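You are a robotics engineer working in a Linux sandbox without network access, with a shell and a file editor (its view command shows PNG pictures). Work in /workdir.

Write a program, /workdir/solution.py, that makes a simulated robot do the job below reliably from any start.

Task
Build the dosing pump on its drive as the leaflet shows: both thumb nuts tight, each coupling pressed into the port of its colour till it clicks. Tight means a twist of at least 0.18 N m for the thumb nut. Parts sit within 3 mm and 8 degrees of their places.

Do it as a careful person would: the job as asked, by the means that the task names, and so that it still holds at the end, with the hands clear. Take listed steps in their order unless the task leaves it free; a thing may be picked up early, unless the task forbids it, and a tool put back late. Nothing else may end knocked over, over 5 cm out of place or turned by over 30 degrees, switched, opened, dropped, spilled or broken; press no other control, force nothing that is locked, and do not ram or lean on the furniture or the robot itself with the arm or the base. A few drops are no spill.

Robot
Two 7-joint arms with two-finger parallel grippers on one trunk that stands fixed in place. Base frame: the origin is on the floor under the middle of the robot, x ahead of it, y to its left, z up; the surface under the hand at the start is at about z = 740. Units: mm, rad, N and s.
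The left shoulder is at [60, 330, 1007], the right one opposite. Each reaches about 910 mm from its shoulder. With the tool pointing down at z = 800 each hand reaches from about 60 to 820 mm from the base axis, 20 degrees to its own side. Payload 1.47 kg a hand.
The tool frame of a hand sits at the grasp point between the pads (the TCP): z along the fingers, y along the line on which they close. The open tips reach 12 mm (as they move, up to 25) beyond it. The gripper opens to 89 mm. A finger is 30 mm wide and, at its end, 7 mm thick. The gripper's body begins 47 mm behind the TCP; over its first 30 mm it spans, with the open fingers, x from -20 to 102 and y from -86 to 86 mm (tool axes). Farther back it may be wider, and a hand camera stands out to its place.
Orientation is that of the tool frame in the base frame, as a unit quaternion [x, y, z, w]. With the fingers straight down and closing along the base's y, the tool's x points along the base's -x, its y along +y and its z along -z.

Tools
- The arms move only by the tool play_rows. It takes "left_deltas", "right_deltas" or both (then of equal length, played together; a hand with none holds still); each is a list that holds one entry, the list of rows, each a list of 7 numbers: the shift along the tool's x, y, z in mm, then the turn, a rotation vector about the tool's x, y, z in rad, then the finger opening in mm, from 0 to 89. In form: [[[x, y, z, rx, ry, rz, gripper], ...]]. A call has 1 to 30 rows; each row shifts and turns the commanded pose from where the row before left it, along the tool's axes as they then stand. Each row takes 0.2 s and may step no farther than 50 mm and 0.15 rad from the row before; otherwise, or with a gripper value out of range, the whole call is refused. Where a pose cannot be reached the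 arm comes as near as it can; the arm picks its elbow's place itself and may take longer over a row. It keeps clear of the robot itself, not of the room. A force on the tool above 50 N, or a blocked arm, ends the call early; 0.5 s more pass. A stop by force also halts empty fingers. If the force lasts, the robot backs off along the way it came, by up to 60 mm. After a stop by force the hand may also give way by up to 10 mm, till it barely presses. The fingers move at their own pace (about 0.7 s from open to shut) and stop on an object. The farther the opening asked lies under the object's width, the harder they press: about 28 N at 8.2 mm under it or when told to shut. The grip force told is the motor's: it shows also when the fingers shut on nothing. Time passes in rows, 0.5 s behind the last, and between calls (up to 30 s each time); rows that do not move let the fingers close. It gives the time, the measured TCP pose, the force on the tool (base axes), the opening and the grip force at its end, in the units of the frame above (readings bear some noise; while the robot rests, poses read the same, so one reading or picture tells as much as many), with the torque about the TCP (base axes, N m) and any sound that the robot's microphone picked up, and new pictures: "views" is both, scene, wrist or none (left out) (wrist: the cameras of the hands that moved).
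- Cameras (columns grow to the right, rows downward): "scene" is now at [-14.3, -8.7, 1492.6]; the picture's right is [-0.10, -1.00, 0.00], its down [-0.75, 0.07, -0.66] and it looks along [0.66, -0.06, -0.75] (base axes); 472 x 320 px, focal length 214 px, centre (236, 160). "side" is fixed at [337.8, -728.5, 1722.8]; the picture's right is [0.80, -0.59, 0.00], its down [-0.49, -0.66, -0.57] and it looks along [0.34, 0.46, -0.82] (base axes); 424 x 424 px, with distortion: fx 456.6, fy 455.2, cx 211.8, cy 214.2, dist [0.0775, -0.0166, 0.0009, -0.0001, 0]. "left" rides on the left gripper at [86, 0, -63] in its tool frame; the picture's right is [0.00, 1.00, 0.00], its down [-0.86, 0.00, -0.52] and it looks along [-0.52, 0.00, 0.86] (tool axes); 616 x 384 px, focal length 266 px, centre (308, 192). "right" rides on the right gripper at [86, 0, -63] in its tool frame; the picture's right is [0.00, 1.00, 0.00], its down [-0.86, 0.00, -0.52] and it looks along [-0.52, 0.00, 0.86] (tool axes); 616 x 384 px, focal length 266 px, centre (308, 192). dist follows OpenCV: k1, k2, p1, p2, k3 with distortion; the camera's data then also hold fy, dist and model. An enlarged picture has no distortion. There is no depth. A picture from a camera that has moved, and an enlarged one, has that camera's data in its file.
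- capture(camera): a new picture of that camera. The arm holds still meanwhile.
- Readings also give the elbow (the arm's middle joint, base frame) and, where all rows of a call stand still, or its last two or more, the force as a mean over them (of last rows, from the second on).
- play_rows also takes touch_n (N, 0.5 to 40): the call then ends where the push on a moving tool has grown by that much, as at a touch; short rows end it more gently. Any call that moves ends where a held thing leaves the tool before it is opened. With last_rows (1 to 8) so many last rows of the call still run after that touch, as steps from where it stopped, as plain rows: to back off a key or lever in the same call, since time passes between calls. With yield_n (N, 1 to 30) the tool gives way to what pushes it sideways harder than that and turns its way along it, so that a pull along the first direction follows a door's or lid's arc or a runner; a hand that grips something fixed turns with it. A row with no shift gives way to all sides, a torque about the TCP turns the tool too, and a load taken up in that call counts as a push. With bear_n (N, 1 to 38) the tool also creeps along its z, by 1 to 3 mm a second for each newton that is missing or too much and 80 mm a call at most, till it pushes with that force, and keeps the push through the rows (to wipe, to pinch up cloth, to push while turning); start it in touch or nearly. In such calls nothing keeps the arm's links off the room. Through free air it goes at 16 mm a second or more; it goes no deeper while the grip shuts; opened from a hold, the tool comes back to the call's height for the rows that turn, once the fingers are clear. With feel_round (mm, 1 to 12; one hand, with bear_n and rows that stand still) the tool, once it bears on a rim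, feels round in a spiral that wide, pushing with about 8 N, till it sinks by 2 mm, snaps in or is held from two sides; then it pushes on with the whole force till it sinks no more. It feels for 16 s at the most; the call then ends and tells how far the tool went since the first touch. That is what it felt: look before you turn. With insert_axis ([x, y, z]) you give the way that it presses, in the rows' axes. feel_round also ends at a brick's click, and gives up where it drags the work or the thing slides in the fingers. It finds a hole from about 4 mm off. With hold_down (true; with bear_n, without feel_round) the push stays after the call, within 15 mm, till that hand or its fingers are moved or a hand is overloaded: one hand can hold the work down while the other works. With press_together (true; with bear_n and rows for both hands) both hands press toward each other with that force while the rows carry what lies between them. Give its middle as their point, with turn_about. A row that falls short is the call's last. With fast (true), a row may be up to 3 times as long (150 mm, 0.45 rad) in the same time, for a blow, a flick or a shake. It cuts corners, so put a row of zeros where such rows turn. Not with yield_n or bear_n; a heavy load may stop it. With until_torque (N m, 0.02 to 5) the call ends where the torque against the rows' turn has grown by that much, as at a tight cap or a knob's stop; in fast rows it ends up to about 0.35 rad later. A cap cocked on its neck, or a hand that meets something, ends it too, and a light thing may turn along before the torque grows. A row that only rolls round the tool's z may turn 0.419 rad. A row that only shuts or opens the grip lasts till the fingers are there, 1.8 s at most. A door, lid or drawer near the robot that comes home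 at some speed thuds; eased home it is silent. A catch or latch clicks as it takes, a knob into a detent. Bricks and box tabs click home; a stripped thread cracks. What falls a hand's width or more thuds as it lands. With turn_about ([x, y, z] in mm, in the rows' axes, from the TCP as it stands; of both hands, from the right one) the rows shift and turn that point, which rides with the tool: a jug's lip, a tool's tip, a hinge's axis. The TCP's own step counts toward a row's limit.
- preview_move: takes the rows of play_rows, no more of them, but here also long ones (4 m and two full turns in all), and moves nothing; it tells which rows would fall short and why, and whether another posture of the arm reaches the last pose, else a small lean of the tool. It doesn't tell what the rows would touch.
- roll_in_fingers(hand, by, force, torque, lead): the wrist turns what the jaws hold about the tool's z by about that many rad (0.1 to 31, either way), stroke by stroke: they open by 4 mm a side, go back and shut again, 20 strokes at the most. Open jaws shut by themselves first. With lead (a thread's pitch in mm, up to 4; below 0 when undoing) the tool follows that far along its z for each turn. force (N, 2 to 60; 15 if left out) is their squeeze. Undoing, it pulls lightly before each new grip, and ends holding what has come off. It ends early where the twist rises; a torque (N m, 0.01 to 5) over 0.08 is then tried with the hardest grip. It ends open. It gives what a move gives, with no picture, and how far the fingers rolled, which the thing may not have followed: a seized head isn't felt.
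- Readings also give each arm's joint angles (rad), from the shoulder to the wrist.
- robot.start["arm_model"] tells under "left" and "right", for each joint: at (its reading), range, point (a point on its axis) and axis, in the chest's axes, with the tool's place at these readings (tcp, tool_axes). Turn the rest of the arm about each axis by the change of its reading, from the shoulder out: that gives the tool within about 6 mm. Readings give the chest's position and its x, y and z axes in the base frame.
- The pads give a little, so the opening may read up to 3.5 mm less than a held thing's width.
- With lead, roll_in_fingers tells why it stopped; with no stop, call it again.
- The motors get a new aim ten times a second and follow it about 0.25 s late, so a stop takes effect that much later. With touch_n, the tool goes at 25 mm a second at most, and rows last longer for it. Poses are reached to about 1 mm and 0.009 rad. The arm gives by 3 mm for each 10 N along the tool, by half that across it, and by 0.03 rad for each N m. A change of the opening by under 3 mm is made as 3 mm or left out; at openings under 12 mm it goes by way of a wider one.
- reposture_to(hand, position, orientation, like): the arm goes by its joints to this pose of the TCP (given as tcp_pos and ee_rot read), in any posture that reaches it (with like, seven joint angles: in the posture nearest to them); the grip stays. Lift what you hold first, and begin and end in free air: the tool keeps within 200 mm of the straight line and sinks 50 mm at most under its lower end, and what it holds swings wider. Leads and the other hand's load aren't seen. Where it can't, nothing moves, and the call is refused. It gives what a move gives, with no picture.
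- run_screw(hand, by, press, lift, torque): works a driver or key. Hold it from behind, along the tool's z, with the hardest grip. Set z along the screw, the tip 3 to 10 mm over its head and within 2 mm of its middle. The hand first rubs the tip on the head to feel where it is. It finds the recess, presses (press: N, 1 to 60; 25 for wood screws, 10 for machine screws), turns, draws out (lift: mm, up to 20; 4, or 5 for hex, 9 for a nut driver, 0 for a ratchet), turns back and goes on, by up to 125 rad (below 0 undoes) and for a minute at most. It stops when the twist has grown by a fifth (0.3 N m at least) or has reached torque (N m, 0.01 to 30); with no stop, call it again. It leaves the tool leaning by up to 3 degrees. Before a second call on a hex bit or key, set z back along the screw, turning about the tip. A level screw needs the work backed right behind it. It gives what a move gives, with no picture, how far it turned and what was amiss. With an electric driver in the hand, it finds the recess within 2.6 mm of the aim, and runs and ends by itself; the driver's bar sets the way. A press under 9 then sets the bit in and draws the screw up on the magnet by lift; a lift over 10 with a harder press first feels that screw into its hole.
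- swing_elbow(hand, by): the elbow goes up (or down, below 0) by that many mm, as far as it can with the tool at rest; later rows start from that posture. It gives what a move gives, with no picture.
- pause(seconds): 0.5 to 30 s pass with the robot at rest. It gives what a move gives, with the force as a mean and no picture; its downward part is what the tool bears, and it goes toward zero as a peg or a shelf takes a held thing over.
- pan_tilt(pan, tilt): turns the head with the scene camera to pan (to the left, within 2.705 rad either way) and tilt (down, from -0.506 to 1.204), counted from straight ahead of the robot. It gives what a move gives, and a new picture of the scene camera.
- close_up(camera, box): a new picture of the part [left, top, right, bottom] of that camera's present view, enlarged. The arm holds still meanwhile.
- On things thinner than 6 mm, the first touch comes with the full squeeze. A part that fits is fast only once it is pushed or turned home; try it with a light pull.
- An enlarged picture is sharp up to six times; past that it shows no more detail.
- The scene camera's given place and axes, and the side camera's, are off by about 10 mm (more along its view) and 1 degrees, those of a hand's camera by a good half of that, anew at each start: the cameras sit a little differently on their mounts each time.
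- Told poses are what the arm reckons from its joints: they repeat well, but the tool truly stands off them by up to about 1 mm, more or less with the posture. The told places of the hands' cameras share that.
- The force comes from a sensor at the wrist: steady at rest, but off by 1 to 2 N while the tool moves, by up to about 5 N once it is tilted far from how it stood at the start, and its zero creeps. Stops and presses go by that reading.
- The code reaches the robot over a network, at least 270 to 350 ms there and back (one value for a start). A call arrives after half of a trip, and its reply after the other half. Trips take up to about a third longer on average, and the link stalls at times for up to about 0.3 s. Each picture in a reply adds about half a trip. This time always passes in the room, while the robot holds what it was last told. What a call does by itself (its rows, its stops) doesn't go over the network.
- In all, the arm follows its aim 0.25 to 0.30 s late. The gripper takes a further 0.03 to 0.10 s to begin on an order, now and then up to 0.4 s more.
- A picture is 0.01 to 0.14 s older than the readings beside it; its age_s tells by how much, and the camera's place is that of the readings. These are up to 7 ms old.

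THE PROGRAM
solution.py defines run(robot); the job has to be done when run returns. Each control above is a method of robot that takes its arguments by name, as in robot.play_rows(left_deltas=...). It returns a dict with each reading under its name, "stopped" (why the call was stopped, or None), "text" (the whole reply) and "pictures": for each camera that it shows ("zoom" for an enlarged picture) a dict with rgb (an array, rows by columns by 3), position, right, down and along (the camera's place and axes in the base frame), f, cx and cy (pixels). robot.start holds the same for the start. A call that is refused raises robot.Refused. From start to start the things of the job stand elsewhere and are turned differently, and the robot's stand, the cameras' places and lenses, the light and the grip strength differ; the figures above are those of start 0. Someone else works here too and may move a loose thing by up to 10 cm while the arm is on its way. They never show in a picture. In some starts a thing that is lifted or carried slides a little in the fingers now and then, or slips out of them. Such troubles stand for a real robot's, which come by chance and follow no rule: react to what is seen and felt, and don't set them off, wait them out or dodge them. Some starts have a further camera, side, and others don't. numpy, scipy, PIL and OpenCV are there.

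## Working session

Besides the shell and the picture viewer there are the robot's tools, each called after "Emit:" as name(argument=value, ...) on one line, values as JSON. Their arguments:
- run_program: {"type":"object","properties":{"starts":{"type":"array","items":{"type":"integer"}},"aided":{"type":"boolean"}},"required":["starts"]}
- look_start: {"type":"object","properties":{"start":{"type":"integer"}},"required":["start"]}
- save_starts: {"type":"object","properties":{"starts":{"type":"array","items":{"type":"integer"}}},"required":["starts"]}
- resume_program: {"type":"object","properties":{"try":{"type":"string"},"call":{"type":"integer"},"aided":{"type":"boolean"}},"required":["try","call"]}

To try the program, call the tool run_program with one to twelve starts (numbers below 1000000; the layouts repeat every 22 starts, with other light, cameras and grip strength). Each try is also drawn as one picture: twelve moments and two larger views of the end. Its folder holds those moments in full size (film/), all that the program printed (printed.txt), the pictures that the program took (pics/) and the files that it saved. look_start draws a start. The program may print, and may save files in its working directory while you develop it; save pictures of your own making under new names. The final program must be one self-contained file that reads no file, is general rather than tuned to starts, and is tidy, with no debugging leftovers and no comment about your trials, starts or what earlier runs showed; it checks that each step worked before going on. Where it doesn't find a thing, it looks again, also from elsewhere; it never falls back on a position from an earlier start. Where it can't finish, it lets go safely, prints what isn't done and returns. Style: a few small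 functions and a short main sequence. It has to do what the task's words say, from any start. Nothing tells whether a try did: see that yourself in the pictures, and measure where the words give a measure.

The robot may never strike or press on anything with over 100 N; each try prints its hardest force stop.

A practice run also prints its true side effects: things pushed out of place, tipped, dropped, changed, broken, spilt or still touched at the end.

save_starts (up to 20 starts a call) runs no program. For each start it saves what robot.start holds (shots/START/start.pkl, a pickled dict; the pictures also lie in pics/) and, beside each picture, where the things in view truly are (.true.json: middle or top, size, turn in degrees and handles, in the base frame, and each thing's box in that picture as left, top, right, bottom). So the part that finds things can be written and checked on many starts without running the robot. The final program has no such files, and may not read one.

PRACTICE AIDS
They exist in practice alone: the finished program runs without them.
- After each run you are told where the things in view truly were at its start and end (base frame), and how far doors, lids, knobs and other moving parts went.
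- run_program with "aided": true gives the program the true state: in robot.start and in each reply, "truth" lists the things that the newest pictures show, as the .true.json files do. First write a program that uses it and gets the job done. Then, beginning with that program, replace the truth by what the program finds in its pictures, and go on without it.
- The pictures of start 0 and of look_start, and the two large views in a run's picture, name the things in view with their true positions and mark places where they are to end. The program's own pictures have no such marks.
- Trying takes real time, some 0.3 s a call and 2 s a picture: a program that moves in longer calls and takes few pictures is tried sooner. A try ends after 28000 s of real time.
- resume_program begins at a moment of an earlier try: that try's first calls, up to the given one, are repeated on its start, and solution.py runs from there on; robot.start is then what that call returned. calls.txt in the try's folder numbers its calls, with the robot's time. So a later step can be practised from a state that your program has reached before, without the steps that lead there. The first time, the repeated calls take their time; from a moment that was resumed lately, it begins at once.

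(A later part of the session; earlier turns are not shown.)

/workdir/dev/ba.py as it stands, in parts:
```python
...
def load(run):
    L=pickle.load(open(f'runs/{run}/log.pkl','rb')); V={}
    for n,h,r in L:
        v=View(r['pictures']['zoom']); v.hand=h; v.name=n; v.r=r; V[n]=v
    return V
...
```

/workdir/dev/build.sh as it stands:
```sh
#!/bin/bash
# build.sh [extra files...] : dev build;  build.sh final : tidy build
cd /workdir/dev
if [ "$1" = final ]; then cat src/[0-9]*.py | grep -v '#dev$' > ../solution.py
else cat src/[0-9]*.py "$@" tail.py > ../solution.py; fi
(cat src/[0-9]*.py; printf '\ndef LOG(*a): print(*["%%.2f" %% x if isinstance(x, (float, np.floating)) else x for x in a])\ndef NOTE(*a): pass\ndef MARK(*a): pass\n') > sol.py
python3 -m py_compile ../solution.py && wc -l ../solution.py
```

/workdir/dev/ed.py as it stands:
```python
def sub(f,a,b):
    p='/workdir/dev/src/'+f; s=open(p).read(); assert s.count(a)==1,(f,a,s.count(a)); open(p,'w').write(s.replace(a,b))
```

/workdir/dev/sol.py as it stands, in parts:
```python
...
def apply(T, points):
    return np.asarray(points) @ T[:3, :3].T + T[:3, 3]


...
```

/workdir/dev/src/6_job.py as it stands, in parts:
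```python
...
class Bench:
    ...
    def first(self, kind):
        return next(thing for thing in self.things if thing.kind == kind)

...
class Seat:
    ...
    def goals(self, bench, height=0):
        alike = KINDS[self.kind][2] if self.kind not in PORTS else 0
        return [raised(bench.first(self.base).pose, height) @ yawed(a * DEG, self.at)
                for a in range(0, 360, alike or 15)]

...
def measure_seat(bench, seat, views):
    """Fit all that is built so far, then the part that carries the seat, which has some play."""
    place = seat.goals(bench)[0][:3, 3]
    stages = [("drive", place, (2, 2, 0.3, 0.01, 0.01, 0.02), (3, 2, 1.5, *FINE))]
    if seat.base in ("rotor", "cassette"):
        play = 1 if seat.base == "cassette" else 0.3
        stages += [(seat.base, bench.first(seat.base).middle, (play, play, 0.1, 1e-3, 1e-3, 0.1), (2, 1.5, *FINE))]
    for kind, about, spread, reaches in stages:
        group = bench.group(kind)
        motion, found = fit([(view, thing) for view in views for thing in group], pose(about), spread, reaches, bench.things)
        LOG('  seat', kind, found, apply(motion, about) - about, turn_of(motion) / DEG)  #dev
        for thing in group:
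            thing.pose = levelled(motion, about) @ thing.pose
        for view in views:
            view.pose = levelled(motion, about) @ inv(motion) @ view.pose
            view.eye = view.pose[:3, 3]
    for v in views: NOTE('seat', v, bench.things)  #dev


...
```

```bash
cd /workdir/dev; cat src/2_vision.py src/4_find.py
```

```text
# ---------------------------------------------------------------- pictures

SIGHT_STEPS = np.cumsum(np.linspace(0.4, 2.5, 70)) + 0.5
FINE = (1, 0.7, 0.5, 0.4, 0.3, 0.3)


def camera_pose(picture):
    axes = Rotation.from_matrix(np.c_[picture["right"], picture["down"], picture["along"]])
    return pose(picture["position"], axes.as_rotvec())


class View:
    """A picture with the pose of its camera and the fingers that stand in it."""

    def __init__(self, picture, camera, tool, opening):
        self.rgb, self.f = picture["rgb"], picture["f"]
        self.centre = np.array([picture["cx"], picture["cy"]]) - 0.5
        self.pose, self.eye, self.tool = camera, camera[:3, 3], tool
        self.fingers = fingers(tool, opening)
        self.smoothed = {}

    @cached_property
    def colours(self):
        """Each pixel's colour class, judged against the wood of the table."""
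        r, g, b = np.log(cv2.GaussianBlur(np.float32(self.rgb), (0, 0), 0.8) + 8).transpose(2, 0, 1)
        warm = (r - b > 0.3) & (g > 3.9)
        light, red, blue = (c - np.median(c[warm] if warm.any() else c) for c in ((r + g + b) / 3, r - g, b - g))
        dull = blue - np.maximum(light, 0) / 4 > 0.1
        tests = (red < -0.28) & (blue > 0.45), (red > 0.25) & (blue > 0.1), red > 0.14, (light < -0.9) | dull & (light < -0.4), dull
        return np.select(tests, (BLUE, RED, ORANGE, DARK, GREY), WOOD).astype(np.uint8)

    def paint(self, thing):
        """The colour classes that a thing would show, and the share of it that is in the picture."""
        pixels = self.pixels(apply(thing.pose, thing.shape.skin))
        shown = self.within(pixels, 0)
        image = np.zeros(self.rgb.shape[:2], np.uint8)
        image[tuple(pixels[shown].round().astype(int).T[::-1])] = thing.shape.colours[shown]
        gap = int(4 * thing.shape.cell * self.f / norm(thing.middle - self.eye)) | 1
        return cv2.morphologyEx(image, cv2.MORPH_CLOSE, np.ones((gap, gap))), shown.mean()

    def pixels(self, points):
        p = apply(inv(self.pose), points)
        return p[..., :2] / np.maximum(p[..., 2:], 1) * self.f + self.centre

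    def on_plane(self, pixel, z):
        ray = self.pose[:3, :3] @ np.append((pixel - self.centre) / self.f, 1)
        return self.eye + ray * (z - self.eye[2]) / ray[2]

    def within(self, pixels, margin=3):
        return ((pixels > margin) & (pixels < np.array(self.rgb.shape[1::-1]) - 1 - margin)).all(-1)

    def visible(self, thing, others, outline=False):
        """The edge samples of a thing that neither it nor the others hide, or only those on its outline."""
        i = thing.shape.edges_from(apply(inv(thing.pose), self.eye))
        return i[self.in_sight(thing, thing.shape.points[i], others, outline)]

    def in_sight(self, thing, points, others, outline=False):
        points = apply(thing.pose, points)
        rays = points[:, None] + unit(self.eye - points)[:, None] * SIGHT_STEPS[:, None]
        clear = self.within(self.pixels(points))
        if outline:
            clear &= ~thing.shape.holds(apply(inv(thing.pose), 2 * points[:, None] - rays)).any(1)
        for other in [thing, *others, *self.fingers]:
            if norm(other.middle - thing.middle) < 250:
                clear[clear] = ~other.shape.holds(apply(inv(other.pose), rays[clear])).any(1)
        return clear

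    def project(self, thing, i):
        """Edge samples in space and in the picture, the way across them there, and the pixels to a mm."""
        points = apply(thing.pose, thing.shape.points[i])
        pixels = self.pixels(points)
        along = self.pixels(points + thing.shape.tangents[i] @ thing.pose[:3, :3].T * 0.1) - pixels
        return points, pixels, unit(along)[:, ::-1] * (1, -1), self.f / np.median(apply(inv(self.pose), points)[:, 2])

    def sample(self, pixels, blur):
        if blur not in self.smoothed:
            self.smoothed[blur] = cv2.GaussianBlur(np.sqrt(self.rgb + np.float32(8)) * 16, (0, 0), blur)
        return cv2.remap(self.smoothed[blur], np.float32(pixels), None, cv2.INTER_LINEAR,
                         borderMode=cv2.BORDER_REPLICATE)

    def nearest_edge(self, pixels, across, reach):
        """How far from each pixel, along the given direction, an edge lies, and how strong it is."""
        blur = max(0.8, round(reach / 6, 1))
        t, dt = np.linspace(-1.5 * reach - 1, 1.5 * reach + 1, 33, retstep=True)
        line, along = pixels[:, None] + t[:, None] * across[:, None], across[:, None, ::-1] * (1.5, -1.5)
        profile = sum(self.sample(line + k * along, blur) for k in (-1, 0, 1)) / 3
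        k = max(1, round(0.7 / dt))
        slope = norm(profile[:, 2 * k:] - profile[:, :-2 * k], axis=2) / (2 * k * dt) * (blur + 0.8)
        a, b, c, t = slope[:, :-2], slope[:, 1:-1], slope[:, 2:], t[k + 1:-k - 1]
        peaks = b * (b >= a) * (b > c)
        best = (np.minimum(peaks, 25 + 0.1 * peaks) * np.exp(-1.1 * (t / reach) ** 2)).argmax(1)
        a, b, c, strength = (v[np.arange(len(best)), best] for v in (a, b, c, peaks))
        return t[best] + dt * np.clip(0.5 * (a - c) / np.minimum(a - 2 * b + c, -1e-6), -1, 1), strength


def best_motion(sights, motions, slack, others=()):
    """Of the given motions, the one that brings the things' outlines within slack of the clearest edges."""
    motions, score = np.array(motions), np.zeros(len(motions))
    for view, thing in sights:
        i = view.visible(thing, others, outline=True)
        i = i[::len(i) // 200 + 1]
        if len(i):
            points, _, across, scale = view.project(thing, i)
            pixels = view.pixels(points @ motions[:, :3, :3].transpose(0, 2, 1) + motions[:, None, :3, 3])
            blur = max(0.8, round(slack * scale / 2, 1))
            a, b = (view.sample(pixels + k * blur * across, blur) for k in (-1, 1))
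            score += np.tanh(norm(a - b, axis=2) / 80) @ thing.shape.lengths[i]
    return motions[score.argmax()]


def edge_terms(view, thing, i, frame, reach):
    """Per edge sample: its error in mm, that error's slope over a motion in the frame, and its weight."""
    points, pixels, across, scale = view.project(thing, i)
    reach = max(reach, 1.5 / scale)
    error, strength = view.nearest_edge(pixels, across, reach * scale)
    slope = np.c_[across, -(across * (pixels - view.centre)).sum(1) / view.f]
    slope = slope @ view.pose[:3, :3].T @ frame[:3, :3]
    trust = np.minimum(strength / 20, 1) ** 2 * (strength > 4) / (1 + (2 * error / scale / reach) ** 2) ** 2
    return error / scale, np.c_[slope, np.cross(apply(inv(frame), points), slope)], trust, reach


def fit(sights, frame, spread, reaches, others=()):
    """The motion that lays the things' edges on those in their views, and the share of edges found.

    The spread tells how far that motion may go along and about the axes of the frame.
    """
    x, prior, found = np.zeros(6), 1 / np.square(spread), 0
    for n, reach in enumerate(reaches):
        motion = frame @ pose(x[:3], x[3:]) @ inv(frame)
        if n % 3 == 0:
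            samples = [view.visible(thing.moved(motion), others, reach > 2.5) for view, thing in sights]
        normal, gradient, found, total = np.diag(prior), -prior * x, 0, 1e-9
        for (view, thing), i in zip(sights, samples):
            if len(i):
                error, slope, trust, used = edge_terms(view, thing.moved(motion), i, frame, reach)
                lengths = thing.shape.lengths[i]
                weight = trust * lengths / 15 / (0.06 + 0.08 * used) ** 2
                normal, gradient = normal + slope.T * weight @ slope, gradient + slope.T @ (weight * error)
                found, total = found + trust @ lengths, total + lengths.sum()
        x = x + np.linalg.solve(normal, gradient)
    return frame @ pose(x[:3], x[3:]) @ inv(frame), found / total


# ---------------------------------------------------------------- finding things

# How well a colour class that is seen (columns) agrees with one that is expected (rows).
AGREE = np.array([[0, 0, 0, 0, 0, 0, 0],
                  [0.3, 1, -1, -1, -1, -1, -1],
                  [0, -1, 1, 0.4, -1, -1, -1],
                  [0, -1, 0.3, 1, -1, -1, -1],
                  [0, -1, 0, 0, 1, -1, -1],
                  [0, -1, 0, 0, -1, 1, 0],
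                  [0, -1, 0, -0.5, -1, 0, 1],
                  [0, 0.6, -1, 1, -1, -1, -1]])
SURE = 0.88
# For each kind, large ones first: how many there are, the colours to spot it by, the turn that leaves it alike.
KINDS = {"drive": (1, [GREY], 360), "leaflet": (1, [GREY], 360), "housing": (1, [BLUE], 360),
         "cassette": (1, [RED], 360), "cover": (1, [DARK], 360), "holder": (1, [GREY], 180),
         "rotor": (1, [DARK, GREY], 90), "plate": (1, [GREY], 90), "inlet coupling": (1, [BLUE], 360),
         "outlet coupling": (1, [RED], 360), "nut": (2, [DARK, GREY], 0), "roller": (4, [ORANGE], 0)}


def resting(kind):
    """The ways a thing of this kind comes to rest on a flat top, the usual one first."""
    tips = {"roller": (0, 90), "nut": (0, 90, 180), **dict.fromkeys(PORTS, (90,))}.get(kind, (0,))
    poses = [pose(turn=(0, a * DEG, 0)) @ pose(-SHAPES[kind].middle * (0, 0, 1)) for a in tips]
    return [raised(T, -apply(T, SHAPES[kind].points)[:, 2].min()) for T in poses]


def unexplained(view, known, kind=None):
    """The view's colour classes without what the fingers and the known things cover.

    If a kind is given, its colours are kept where they show on a thing of other colours.
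    """
    def covered(things):
        return cv2.dilate(np.uint8(np.any([view.paint(thing)[0] for thing in things], axis=0)), np.ones((3, 3))) > 0

    hidden = covered([*view.fingers, *known])
    if kind:
        colour = KINDS[kind][1][0]
        alike = [view.paint(thing)[0] == colour for thing in [*view.fingers, *known]]
        hidden &= (view.colours != colour) | np.any(alike, axis=0) & (colour == DARK)
    return np.where(hidden, NONE, view.colours)


def shows(view, thing, others):
    """The share of a thing's visible skin that has the thing's colours in the view."""
    step = len(thing.shape.skin) // 1500 + 1
    skin, colours = thing.shape.skin[::step], thing.shape.colours[::step]
    seen = view.in_sight(thing, skin, others)
    x, y = view.pixels(apply(thing.pose, skin[seen])).round().astype(int).T
    right = AGREE[colours[seen], view.colours[y, x]] > 0
    return np.mean([right[colours[seen] == colour].mean() for colour in set(colours[seen])] or 0)


def match(view, colours, thing, search):
    """How well a thing agrees with the colours when shifted by up to so many pixels, and the shifted thing."""
    image, shown = view.paint(thing)
    inner, outer = (cv2.dilate(image, np.ones((n, n))) > 0 for n in (5, 11))
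    image[outer & ~inner] = WOOD
    y, x = (v[::len(v) // 400 + 1] for v in np.nonzero(image))
    if len(x) < 20:
        return 0, thing
    expected = image[y, x]
    weight = np.bincount(expected)[expected] ** -0.5
    shifts = np.array(list(product(range(-search, search + 1, search // 8 + 1), repeat=2)))
    seen = np.pad(colours, search)[y + search + shifts[:, 1:], x + search + shifts[:, :1]]
    scores = AGREE[expected, seen] @ weight / weight.sum()
    shift = shifts[scores > scores.max() - 0.01].mean(0)
    place = view.on_plane(view.pixels(thing.middle) + shift, thing.middle[2])
    return scores.max() * shown, thing.moved(pose(place - thing.middle))


def best(results):
    return max(results, key=lambda result: result[0])


def spot(kind, rest, view, colours, ground):
    """Everything in a view that might be a thing of this kind resting that way on the ground, with its score."""
    _, classes, alike = KINDS[kind]
    _, _, stats, centres = cv2.connectedComponentsWithStats(np.uint8(np.isin(colours, classes)))
    patch = apply(rest, SHAPES[kind].skin[np.isin(SHAPES[kind].colours, classes)])
    footprint = np.unique(patch[:, :2].round(), axis=0)
    anchor = np.r_[footprint.mean(0), np.percentile(patch[:, 2], 70)]
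    turns = range(0, 360 if abs(rest[2, 2]) < 0.5 else alike or 1, 10)
    for area, centre in zip(stats[1:, cv2.CC_STAT_AREA], centres[1:]):
        ray = view.on_plane(centre, np.arange(TABLE + 110, TABLE - 1, -1)[:, None] + anchor[2])
        level = ground[cells(ray)][np.argmax(ground[cells(ray)] >= ray[:, 2] - anchor[2] - 0.5)]
        place = view.on_plane(centre, level + anchor[2])
        scale = view.f / max(1, (place - view.eye) @ view.pose[:3, 2])
        if 0.3 < area / scale ** 2 / len(footprint) < 3.5:
            tries = [Thing(kind, yawed(a * DEG, place) @ pose(-anchor) @ rest) for a in turns]
            yield best(match(view, colours, thing, int(area ** 0.5 / 4) + 2) for thing in tries)


def settle(thing, views, others, reaches=(5, 4, 3, 2, 1.5, 1), height=0.3):
    """The share of a thing's edges found in the views, and the thing fitted to them on its level top."""
    spread = (5, 5, height, 1e-3, 1e-3, 1e-3 if thing.round and not thing.lying else 0.2)
    motion, found = fit([(view, thing) for view in views], pose(thing.middle), spread, reaches, others)
    return found, thing.moved(motion)


def rate(thing, views, maps, known):
    """How well a thing, once fitted, agrees with the views in its edges and colours, and the fitted thing."""
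    found, thing = settle(thing, views, known)
    scores = [match(*pair, thing, 1)[0] for pair in zip(views, maps)]
    return found + max(scores) + min(0, *scores), thing


def distinct(results):
    """The scored things, the best first, without those that stand in the place of a better one."""
    kept = []
    for score, thing in sorted(results, key=lambda result: -result[0]):
        if all(norm(thing.middle - other.middle) > 12 for _, other in kept):
            kept.append((score, thing))
    return kept


def find(kind, views, known, on_things=False):
    """The things of this kind that the views show beside the known ones, or also on them; the clearest first."""
    maps = [unexplained(view, known, kind if on_things else None) for view in views]
    ground, = relief(known if on_things else [], TABLE, [0])
    rated = []
    for n, rest in enumerate(resting(kind)):
        spotted = [result for pair in zip(views, maps) for result in spot(kind, rest, *pair, ground)]
        for _, thing in distinct(result for result in spotted if result[0] > 0.3):
            turns = range(0, 90, 15) if kind == "rotor" else [0]
            score, thing = best(rate(Thing(kind, thing.pose @ yawed(a * DEG)), views, maps, known) for a in turns)
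            rated.append((score - 0.05 * n, thing))
    LOG('  find', kind, [(round(float(s), 2), t.middle.round().tolist(), round(t.pose[2, 2])) for s, t in sorted(rated, key=lambda r: -r[0])][:7])  #dev
    return [thing for score, thing in distinct(rated) if score > SURE]


def find_leaflet(views, drive):
    """The leaflet stands somewhere behind the drive, and mostly outside the views."""
    leaflet, maps = Thing("leaflet", drive.pose @ pose((235, 0, 0))), [unexplained(v, [drive]) for v in views]
    for search in (64, 24, 7):
        leaflet = best(match(*pair, leaflet, search) for pair in zip(views, maps))[1]
    return settle(leaflet, views, [], (20, 15, 10, 8, 6, 4, 3))[1]


def find_shaft(view, drive):
    """The square shaft may stand at any turn."""
    centre = drive.pose @ pose((0, 0, DECK))
    found, motion = best((found, motion @ turn) for turn in (centre @ yawed(a * DEG) for a in range(0, 90, 10))
                         for motion, found in [fit([(view, Thing("shaft", turn))], centre, (0.5, 0.5, 0.3, 1e-3, 1e-3, 0.2), FINE)])
    LOG('shaft', found, (inv(centre) @ motion)[:3, 3], turn_of(inv(centre) @ motion)[2] / DEG)  #dev
    return Thing("shaft", motion, "drive")
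```

```bash
cd /workdir/dev; cat mock.py; ls; cat show.py
```

```text
"""Kinematic rehearsal of the job on known layouts: min-norm IK, no vision, no contact."""
import sys,time; sys.path.insert(0,'/workdir/dev')
from kin import *
import sol
ST=pickle.load(open('/workdir/shots/0/start.pkl','rb'))
class Mock:
    class Refused(Exception): pass
    def __init__(s):
        s.start=ST; s.K={n:K(ST,n) for n in ('left','right')}; s.q={n:k.q0.copy() for n,k in s.K.items()}
        s.cmd={n:k.T0.copy() for n,k in s.K.items()}; s.w={'left':89,'right':89}; s.reset()
    def reset(s): s.worst=dict(err=0,dev=0,lim=0,q2=9,q6=9,top=0,rows=0)
    def reply(s):
        r=dict(stopped=None,text='heard: click twist')
        for n in s.K:
            T=s.cmd[n]; r.update({n+'_tcp_pos':T[:3,3].copy(),n+'_ee_rot':Rotation.from_matrix(T[:3,:3]).as_quat(),n+'_width':s.w[n],n+'_contact_force':[0,0,0],n+'_joint angles':s.q[n].copy()})
        return r
    def play_rows(s,**k):
        n=list(k)[0].split('_')[0]; arm=next(a for a in s.bench.arms if a.name==n); w=s.worst
        for row in k[n+'_deltas'][0]:
            assert norm(row[:3])<=50 and norm(row[3:6])<=.15,row
            s.cmd[n]=s.cmd[n]@pose(row[:3],row[3:6]); s.w[n]=row[6]; w['rows']+=1
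            if norm(row[:6])>1e-6:
                q=s.q[n]=s.K[n].ik(s.q[n],s.cmd[n],n=3,lam=3e-3)
                w['err']=max(w['err'],norm(s.K[n].fk(q)[0][:3,3]-s.cmd[n][:3,3])); w['lim']=max(w['lim'],abs(q[[0,2,4,6]]).max())
                w['dev']=max(w['dev'],abs(q-arm.posture(s.cmd[n][None])[0][0]).max()); w['q2']=min(w['q2'],q[1]); w['q6']=min(w['q6'],q[5])
                if arm.load: w['top']=max(w['top'],arm.load.middle[2]-740,(s.cmd[n]@arm.held)[2,3]-740)
        return s.reply()
    def reposture_to(s,hand,position,orientation,like):
        s.cmd[hand]=pose(position,Rotation.from_quat(orientation).as_rotvec()); s.q[hand]=s.K[hand].ik(np.array(like),s.cmd[hand]); return s.reply()
    def roll_in_fingers(s,**k): return s.reply()
def rehearse(world,verbose=False):
    R=Mock(); b=R.bench=Bench(R); b.things=[Thing(k,p.copy()) for k,p in world if k!='shaft']; b.things.append(Thing('shaft',b.first('drive').pose@pose((0,0,DECK)),'drive'))
    b.park(b.arms); out=[]
    def fake_take(bench,thing,plan):
        arm=plan.arm; arm.opening=plan.opening; tool=plan.start@plan.grip
        bench.travel(arm,raised(tool,45)); arm.move(tool,10); arm.grip(plan.width); arm.hold(thing,plan.start); arm.move(raised(tool,35),10)
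    for seat in STEPS:
        R.reset(); txt=''
        try:
            for n in range(4):
                thing,plan,direct=choose(b,seat); arm=plan.arm
                txt+=f"{arm.name[0]}{plan.cost:.0f}/{norm(lean_of(thing.pose@plan.grip))/DEG:.0f}"+('s' if plan.opening>plan.width+PICK_GAP else '')+('' if direct else '>')
                fake_take(b,thing,plan)
                goal=plan.goal
                b.travel(arm,raised(goal,12 if not direct else seat.entry+8-seat.stop)@inv(arm.held)); arm.move(goal@inv(arm.held),10); let_go(arm)
                if direct: break
            thing.on=seat.base
            if seat.kind in PORTS: press(b,arm,thing,raised(goal,-seat.stop))
            thing.pose=raised(goal,-seat.stop)
        except Trouble as t:
            txt+=' TROUBLE '+str(t)
        w=R.worst; flag=''.join(f' {k}={w[k]:.2f}' for k,bad in dict(err=w['err']>1,dev=w['dev']>.9,lim=w['lim']>2.85,q2=w['q2']<-.2,q6=w['q6']<.2,top=w['top']>165).items() if bad)
        out.append(f"{seat.kind[:3]} {txt}"+(f'[{flag}]' if flag else ''))
    return ' | '.join(out)
def worlds():
    W={}
    for f in sorted(glob.glob('/workdir/dev/worlds*.pkl')): W.update({int(k.split('start')[1])%22:v for k,v in pickle.load(open(f,'rb')).items()})
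    return dict(sorted(W.items()))
if __name__=='__main__':
    sol.LOG=lambda *a:None
    W=worlds(); sel=[int(x) for x in sys.argv[2:]] or list(W)[int(sys.argv[1])::2]
    for n in sel:
        t=time.time(); r=rehearse(W[n]); print(n,'%.0fs'%(time.time()-t),r,flush=True)
ba.py
ba2.py
base.py
build.sh
calls.py
drive0.pkl
ed.py
finger.pkl
grid.py
kin.py
m_drive.py
m_finger.py
m_parts.py
m_parts2.py
mock.py
multi.py
off.py
resume.py
see.py
sheet.py
show.py
sol.py
src
t_calib.py
t_find.py
t_inspect.py
t_plan.py
tail.py
truth.py
worlds0.pkl
worlds1.pkl
x_survey.py
"""show.py run sel [cols] [scale]: overlays of noted views; sel = call numbers / tags, comma separated, or a-b"""
import sys; sys.path.insert(0,'/workdir/dev')
from off import *
from sol import *
def rundir(r):
    r=str(r)
    if '_' not in r: r=f'{int(r):03d}_*'
    else: a,b=r.split('_'); r=f'{int(a):03d}_start{b.replace("start","")}'
    return sorted(glob.glob(f'/workdir/runs/{r}'))[0].split('/')[-1]
def notes(run):
    run=rundir(run); L=load(run); N,M=pickle.load(open(f'/workdir/runs/{run}/notes.pkl','rb'))
    return L,N,M
def view_of(L,n):
    p=next(iter(unpack(L[n['call']][2])['pictures'].values()))
    v=View(p,n['pose'],n['tool'],50); v.fingers=[Thing(*f) for f in n['fingers']]
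    return v,[Thing(*t) for t in n['things']]
def chosen(sel,n):
    for s in sel.split(','):
        if s==n['tag'] or s==str(n['call']): return True
        if '-' in s and int(s.split('-')[0])<=n['call']<=int(s.split('-')[1]): return True
if __name__=='__main__':
    L,N,M=notes(sys.argv[1]); ims=[]
    s=float(sys.argv[4]) if len(sys.argv)>4 else 1
    for n in N:
        if chosen(sys.argv[2],n):
            v,things=view_of(L,n)
            im=overlay(v,[t for t in things if norm(t.middle-v.eye)<450 or n['tag']=='survey'],max(1,int(s)),gamma=0.75)
            cv2.putText(im,f"{n['call']} {n['tag']}",(5,20),0,.7,(255,0,255),2); ims.append(im)
    sheet(ims,'/tmp/s.png',int(sys.argv[3]) if len(sys.argv)>3 else 3,min(s,1)); print(len(ims))
```

```bash
cd /workdir/dev; python3 - <<'E'
from ed import sub
sub('6_job.py', "    place = seat.goals(bench)[0][:3, 3]\n", "    place = apply(bench.first(seat.base).pose, seat.at)\n")
E
./build.sh; cd ..; for s in 13 17; do grep -v "^ \|Trace" runs/026_start$s/dev.txt | cut -c1-330; done; ls runs/026_start13; python3 dev/show.py 26_20 survey 3 0.66
```

```text
1374 ../solution.py
[8] calibrated left 0.41
[23] calibrated right 0.42
[30]   find drive [(1.3, [648.0, -160.0, 791.0], 1), (0.82, [659.0, -163.0, 791.0], 1), (0.75, [954.0, -190.0, 791.0], 1), (0.75, [949.0, -38.0, 791.0], 1), (0.52, [645.0, -126.0, 791.0], 1), (0.44, [742.0, -832.0, 791.0], 1)]
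[30]   find housing [(1.33, [512.0, -290.0, 753.0], 1)]
[30]   find cassette [(1.47, [744.0, -577.0, 753.0], 1)]
[30]   find cover [(1.33, [739.0, -340.0, 750.0], 1)]
[30]   find holder [(1.47, [725.0, 89.0, 750.0], 1), (0.91, [932.0, 79.0, 751.0], 1), (0.84, [926.0, 105.0, 751.0], 1), (0.58, [721.0, 19.0, 751.0], 1), (0.53, [702.0, -33.0, 750.0], 1), (0.4, [714.0, -10.0, 751.0], 1)]
[30]   find rotor [(1.33, [396.0, -89.0, 753.0], 1), (0.57, [707.0, -6.0, 753.0], 1)]
[30]   find plate [(1.47, [707.0, -7.0, 750.0], 1), (0.68, [1037.0, -296.0, 750.0], 1)]
[30]   find inlet coupling [(1.24, [785.0, 74.0, 748.0], 0)]
[30]   find outlet coupling [(1.23, [649.0, 181.0, 748.0], 0)]
[30]   find nut [(1.58, [738.0, 269.0, 747.0], 1), (1.31, [739.0, 270.0, 751.0], -1), (1.24, [518.0, 118.0, 749.0], 1), (1.14, [735.0, 269.0, 752.0], 0), (1.13, [518.0, 118.0, 753.0], 0), (1.01, [514.0, 119.0, 749.0], -1), (0.47, [531.0, -358.0, 753.0], 0)]
[30]   find roller [(1.51, [778.0, 173.0, 747.0], 1), (1.51, [507.0, 207.0, 748.0], 1), (1.46, [623.0, 5.0, 748.0], 1), (1.37, [546.0, -122.0, 747.0], 1), (1.2, [623.0, 6.0, 749.0], 0), (1.19, [507.0, 207.0, 749.0], 0), (1.18, [547.0, -123.0, 749.0], 0)]
KeyError: 'shaft'

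[8] calibrated left 0.42
[23] calibrated right 0.44
[30]   find drive [(1.24, [599.0, -111.0, 790.0], 1), (0.79, [608.0, -117.0, 792.0], 1), (0.53, [616.0, -130.0, 791.0], 1), (0.5, [584.0, -83.0, 791.0], 1)]
[30]   find housing [(1.23, [477.0, -321.0, 752.0], 1)]
[30]   find cassette [(1.45, [755.0, -488.0, 753.0], 1)]
[30]   find cover [(1.24, [723.0, -308.0, 750.0], 1), (0.75, [1039.0, -857.0, 750.0], 1), (0.45, [1020.0, 359.0, 751.0], 1)]
[30]   find holder [(1.48, [720.0, 169.0, 749.0], 1), (0.64, [538.0, 252.0, 750.0], 1), (0.58, [964.0, -169.0, 752.0], 1), (0.45, [275.0, 249.0, 751.0], 1), (0.42, [271.0, 13.0, 751.0], 1), (0.42, [551.0, 222.0, 751.0], 1), (0.07, [502.0, 69.0, 751.0], 1)]
[30]   find rotor [(1.34, [652.0, 36.0, 752.0], 1), (0.58, [546.0, 227.0, 753.0], 1), (0.54, [995.0, -157.0, 753.0], 1)]
[30]   find plate [(1.37, [546.0, 227.0, 750.0], 1), (0.78, [826.0, 197.0, 750.0], 1), (0.67, [993.0, -165.0, 750.0], 1), (0.62, [323.0, -883.0, 750.0], 1), (0.11, [497.0, 74.0, 750.0], 1)]
[30]   find inlet coupling [(1.35, [760.0, 47.0, 747.0], 0)]
[30]   find outlet coupling [(1.33, [728.0, 335.0, 747.0], 0)]
[30]   find nut [(1.42, [610.0, 218.0, 748.0], 1), (1.37, [579.0, 114.0, 748.0], 1), (1.16, [579.0, 112.0, 752.0], 0), (1.11, [610.0, 218.0, 750.0], -1), (1.1, [612.0, 216.0, 752.0], 0), (1.06, [579.0, 115.0, 751.0], -1), (0.58, [812.0, 170.0, 753.0], 0)]
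[30]   find roller [(1.63, [775.0, 248.0, 747.0], 1), (1.61, [677.0, 274.0, 747.0], 1), (1.26, [775.0, 249.0, 748.0], 0), (1.26, [677.0, 273.0, 748.0], 0), (1.26, [502.0, -55.0, 747.0], 1), (1.23, [699.0, -93.0, 748.0], 1), (1.18, [502.0, -55.0, 749.0], 0)]
KeyError: 'shaft'

calls.txt
dev.txt
film
film.png
log.pkl
notes.pkl
pics
printed.txt
solution.py
8
```

View /tmp/s.png

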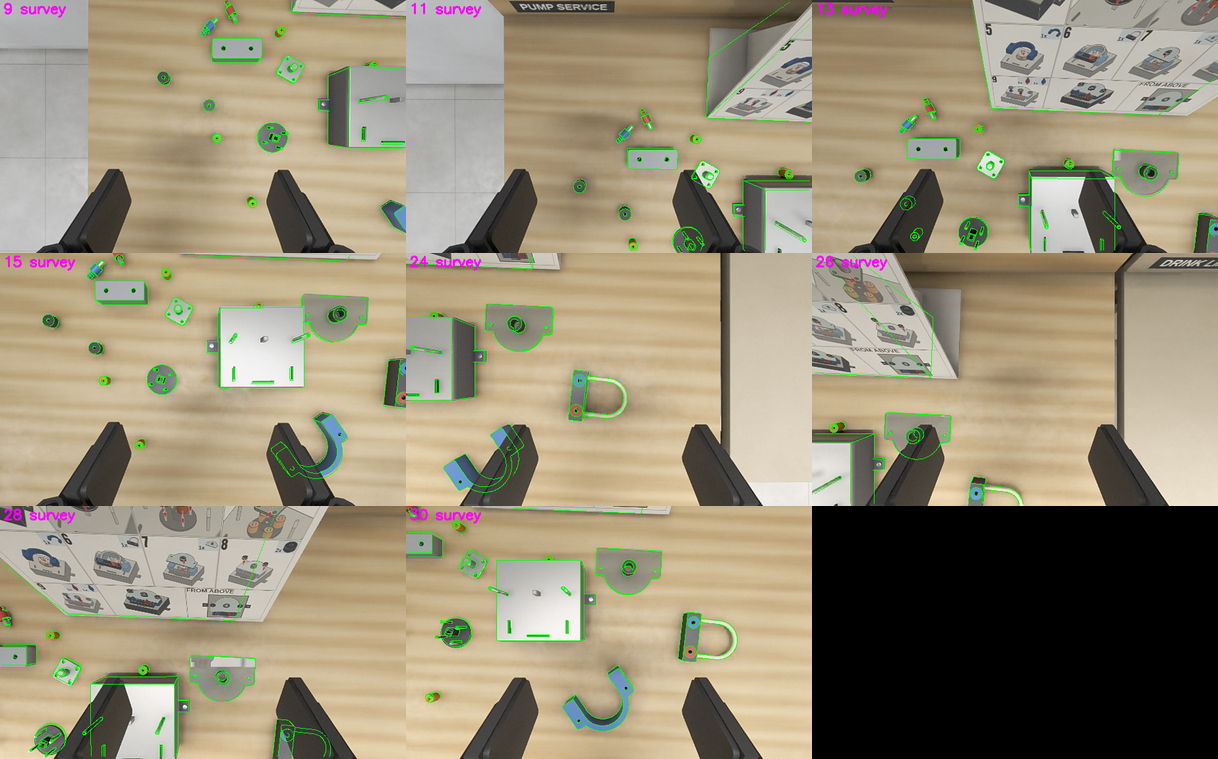

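```bash
cd /workdir; grep -h -o '"name": "leaflet"[^}]*' shots/*/pics/*.true.json | head -3; python3 - <<'E'
import json,glob
n=0
for f in sorted(glob.glob('/workdir/shots/*/pics/*.true.json')):
    d=json.load(open(f)); d=d if isinstance(d,list) else d.get('things',d)
    for t in d:
        if 'leaf' in json.dumps(t) and n<4: print(t); n+=1
E
```

```text
"name": "leaflet", "centre": [895.0, -38.0, 873.0], "size": [420.0, 193.0, 265.0], "yaw": -89.0, "tilt": 0, "foot_top_z": [740.0, 1005.0], "box": [48, 289, 281, 384]
"name": "leaflet", "centre": [895.0, -38.0, 873.0], "size": [420.0, 193.0, 265.0], "yaw": -89.0, "tilt": 0, "foot_top_z": [740.0, 1005.0], "box": [207, 268, 440, 384]
"name": "leaflet", "centre": [895.0, -38.0, 873.0], "size": [420.0, 193.0, 265.0], "yaw": -89.0, "tilt": 0, "foot_top_z": [740.0, 1005.0], "box": [169, 37, 275, 117]
{'name': 'leaflet', 'centre': [895.0, -38.0, 873.0], 'size': [420.0, 193.0, 265.0], 'yaw': -89.0, 'tilt': 0, 'foot_top_z': [740.0, 1005.0], 'box': [48, 289, 281, 384]}
{'name': 'leaflet', 'centre': [895.0, -38.0, 873.0], 'size': [420.0, 193.0, 265.0], 'yaw': -89.0, 'tilt': 0, 'foot_top_z': [740.0, 1005.0], 'box': [207, 268, 440, 384]}
{'name': 'leaflet', 'centre': [895.0, -38.0, 873.0], 'size': [420.0, 193.0, 265.0], 'yaw': -89.0, 'tilt': 0, 'foot_top_z': [740.0, 1005.0], 'box': [169, 37, 275, 117]}
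{'name': 'leaflet', 'centre': [895.0, -38.0, 873.0], 'size': [420.0, 193.0, 265.0], 'yaw': -89.0, 'tilt': 0, 'foot_top_z': [740.0, 1005.0], 'box': [183, 85, 335, 232]}
```

Emit:
run_program(starts=[13])

```text
start 13: the program ran to its end; ended at 1612 s after 633 calls; force stops 0; side effects: none; picture: runs/027_start13/film.png
truly, at the start (base frame, mm): pump rotor middle [398.0, -88.0, 753.0], turned -9.0 degrees; pump roller middle [509.0, 208.0, 748.0], turned 136.0 degrees; pump roller middle [546.0, -122.0, 748.0], turned 12.0 degrees; pump roller middle [625.0, 6.0, 748.0], turned -104.0 degrees; pump roller middle [780.0, 174.0, 748.0], turned -68.0 degrees; rotor plate middle [709.0, -6.0, 750.0], turned -109.0 degrees; pump housing middle [512.0, -291.0, 753.0], turned -31.0 degrees; tube cassette middle [744.0, -577.0, 752.0], turned -146.0 degrees; pump cover middle [739.0, -340.0, 750.0], turned 118.0 degrees; thumb nut middle [518.0, 118.0, 749.0], turned 103.0 degrees; thumb nut middle [740.0, 270.0, 749.0], turned 156.0 degrees; inlet coupling middle [787.0, 75.0, 748.0], turned 3.0 degrees; outlet coupling middle [651.0, 181.0, 748.0], turned 16.0 degrees
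truly, at the end (base frame, mm): pump rotor middle [398.0, -90.0, 753.0], turned -9.0 degrees; pump roller middle [379.0, -103.0, 752.0], turned -158.0 degrees; pump roller middle [412.0, -108.0, 752.0], turned -13.0 degrees; pump roller middle [384.0, -71.0, 752.0], turned -129.0 degrees; pump roller middle [416.0, -76.0, 752.0], turned -16.0 degrees; rotor plate middle [398.0, -89.0, 771.0], turned 171.0 degrees; pump housing middle [508.0, -294.0, 753.0], turned -31.0 degrees; tube cassette middle [744.0, -577.0, 752.0], turned -146.0 degrees; pump cover middle [739.0, -340.0, 750.0], turned 118.0 degrees; thumb nut middle [518.0, 118.0, 749.0], turned 103.0 degrees; thumb nut middle [740.0, 270.0, 749.0], turned 156.0 degrees; inlet coupling middle [787.0, 75.0, 748.0], turned 3.0 degrees; outlet coupling middle [651.0, 181.0, 748.0], turned 16.0 degrees
rotor, try 1: the rotor does not go on
rotor, try 2: the rotor is not where it was
roller, try 1: the roller does not sit in its place
housing, try 1: the housing does not go on
housing, try 2: the housing does not go on
housing, try 3: the housing does not go on
housing, try 4: cannot make out how the housing sits in the fingers
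housing, try 5: the housing does not go on
housing, try 6: the housing does not go on
housing, try 7: the housing does not go on
housing, try 8: cannot make out how the housing sits in the fingers
Stopped: gave up on the housing. Not done: housing, cassette, cover, nut, nut, inlet coupling, outlet coupling.
calls 634 cpu 262
```

```bash
cd /workdir; grep -v "find" runs/027_start13/dev.txt | head -75 | cut -c1-260; python3 dev/show.py 27_13 30-95 4 0.6
```

```text
[8] calibrated left 0.40
[23] calibrated right 0.42
[34]   seat drive 0.34 [-1.55 -0.37  0.91] [ 0.25 -0.42 -0.11]
[35] shaft 0.08 [-0.07  0.4   0.  ] 7.98
[35] rotor [395.75 -88.82 753.41] right cost 0.91 width 51 lean 10.00 direct
[37]   seen 1.64 [397.46 -88.01 753.31] [ 1.71  0.81 -0.09]
[39]   grip 50.80 51 [-0.2 -0.1  0.2]
[41]   load 0.59 [0.09 0.12 0.45] [ 0.01  0.13 -0.42] [0.59 0.53 0.59 0.4  0.58 0.59 0.33]
[44]   load 0.59 [ 0.18 -0.31 -0.52] [-0.07 -0.08  0.01] [0.59 0.55 0.59 0.59 0.55 0.59 0.59]
[44]   seat drive 0.25 [ 0.33 -0.04 -0.43] [-0.29 -0.05 -0.17]
[44]   change [-0.69  0.18  0.45] [-0.16 -0.    0.15]
[45]   miss [0.29 0.39 0.58] False
[46]   lower 22.93 left 20.97 [ 0.  -0.1  0.4] True
[46]   seated 18.43 [ 0.13  0.76  0.28  1.31 -0.3   1.26 -0.47]
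[47]   feel 18.20 [-2.5 -0.1  8.6] ['t: 122.5', "right joints allow a turn about the tool's z of: [3.84, -2.793]", 'the right tool went since the first touch: [0.4, 1.1, -0.2]']
[48]   lower 21.20 left 21.30 [ 0.3 -0.1  0.3] True
[52]   load 0.61 [-0.06  0.23  0.46] [ 0.16  0.81 -0.1 ] [0.61 0.59 0.61 0.6  0.59 0.61 0.59]
[52]   seat drive 0.33 [ 0.9   0.85 -0.04] [-0.65 -0.15 -0.01]
[52]   change [ 1.54 -0.24 -0.62] [ 0.12 -0.85 -0.18]
[53]   miss [0.28 0.44 0.65] False
[54]   lower 22.84 left 21.12 [-0.3 -0.1  0.6] True
[54]   seated 18.64 [ 0.14  0.77  0.27  1.29 -0.29  1.28 -0.47]
[55]   feel 18.44 [-1.3 -2.6  8.6] ['t: 150.1', "right joints allow a turn about the tool's z of: [3.84, -2.793]", 'the right tool went since the first touch: [0.0, -0.5, -0.2]']
[56]   lower 21.44 left 21.58 [ 0.3 -0.3  0.5] True
[60]   load 0.63 [ 0.12 -0.08 -0.21] [0.03 0.8  0.  ] [0.63 0.62 0.63 0.62 0.62 0.63 0.62]
[60]   seat drive 0.23 [0.21 0.02 0.13] [-0.5  -0.23  0.14]
[60]   change [ 0.26 -0.47 -0.4 ] [-0.04 -0.83 -0.31]
[61]   miss [-0.18  0.94  0.05] False
[62]   lower 23.43 left 21.09 [0.  0.1 0.3] True
[62]   seated 18.13 [ 0.15  0.78  0.26  1.27 -0.3   1.29 -0.47]
[63]   feel 18.15 [-1.5 -0.1  8.6] ['t: 177.6', "right joints allow a turn about the tool's z of: [3.84, -2.793]", 'the right tool went since the first touch: [0.6, 0.9, -0.1]']
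[64]   lower 21.15 left 21.15 [-0.1 -0.1  0.6] True
[65] TROUBLE the rotor does not go on
[68]   lower 15 left 1.30 [ 0.  -0.1  0.3] True
[70]   away [ 0.   0.  -0.1] None
[72]   away [ 0.1  0.  -0.1] None
[77]   seat drive 0.28 [-1.69 -0.55  0.23] [ 0.44 -0.68  0.07]
[77]   inspect edges 0.01 colours 1.00 height 9.81
[77] rotor [ 647.78 -160.39  818.35] right cost 0.43 width 51 lean 0.00 direct
[79]   seen 0.15 [ 645.86 -165.13  818.38] [-1.92 -4.74  0.04]
[79] TROUBLE the rotor is not where it was
[82]   away [-0.1  0.1  0. ] None
[87]   seat drive 0.31 [-0.76  0.48 -0.29] [-0.41 -0.82  0.05]
[87]   inspect edges 0.02 colours 1.00 height -1.03
[87] roller [623.04   4.93 748.07] left cost 0.97 width 18 lean 0.00 direct
[92]   seen 1.67 [624.23   5.95 747.87] [ 1.19  1.02 -0.19]
[94]   grip 17.20 18 [ 0.2 -0.1  0.1]
[96]   load 0.59 [0.13 0.35 0.5 ] [-0.01  0.21 -0.  ] [0.59 0.56 0.59 0.57 0.49 0.51 0.49]
[99]   load 0.65 [ 0.13  0.29 -0.15] [ 0.03 -0.12  0.  ] [0.64 0.64 0.64 0.61 0.65 0.64 0.61]
[99]   seat drive 0.57 [-1.53 -0.54  0.23] [0.17 0.27 0.34]
[99]   seat rotor 0.55 [-0.01 -0.01  0.01] [ 0.    0.   -0.03]
[99]   change [ 0.12  1.2  -0.74] [ 0.16  0.16 -0.5 ]
[100]   miss [-0.09 -0.71 -0.55] False
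[101]   lower 28.05 left 3.30 [ 0.3 -0.2  0.2] True
[101]   seated -0.15 [ 0.51  0.47  0.39  2.07 -0.29  0.65  0.17]
[103]   away [ 0.3  0.  -0.7] None
[105]   seat drive 0.60 [ 0.49 -0.53 -0.03] [ 0.15  0.27 -0.04]
[105]   seat rotor 0.59 [ 0.    0.   -0.01] [ 0.    0.   -0.01]
[105]   inspect edges 0.55 colours 0.97 height -0.10
[105] roller [507.25 207.35 747.88] left cost 2.37 width 18 lean 10.00 direct
[107]   seen 1.65 [507.71 207.95 747.84] [ 0.46  0.6  -0.05]
[109]   grip 17.90 18 [-0.8 -0.5  0.3]
[111]   load 0.67 [-0.37  0.26 -0.08] [0.16 0.07 0.  ] [0.66 0.65 0.67 0.66 0.57 0.58 0.55]
[114]   load 0.60 [ 0.36 -0.16  0.42] [ 0.   -0.25 -0.  ] [0.58 0.6  0.57 0.55 0.52 0.51 0.51]
[114]   seat drive 0.57 [-0.03 -1.39  0.13] [-0.43  0.33 -0.09]
[114]   seat rotor 0.56 [ 0.01 -0.02 -0.01] [-0.01 -0.    0.07]
[114]   change [-1.46  1.   -0.52] [ 0.1   0.38 -0.43]
[115]   miss [-0.16 -0.28 -0.23] False
[116]   lower 27.73 left 2.81 [0.3 0.  0.7] True
[116]   seated -0.37 [0.69 0.5  0.21 2.   0.12 0.62 1.68]
[118]   away [ 0.2  0.1 -0.1] None
[120]   seat drive 0.58 [ 0.19  0.91 -0.07] [-0.39  0.33 -0.67]
[120]   seat rotor 0.57 [-0.   -0.01 -0.  ] [ 0.    0.   -0.02]
[120]   inspect edges 0.59 colours 0.92 height -0.37
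[120] roller [ 546.74 -122.36  748.04] left cost 2.11 width 18 lean 10.00 direct
23
```

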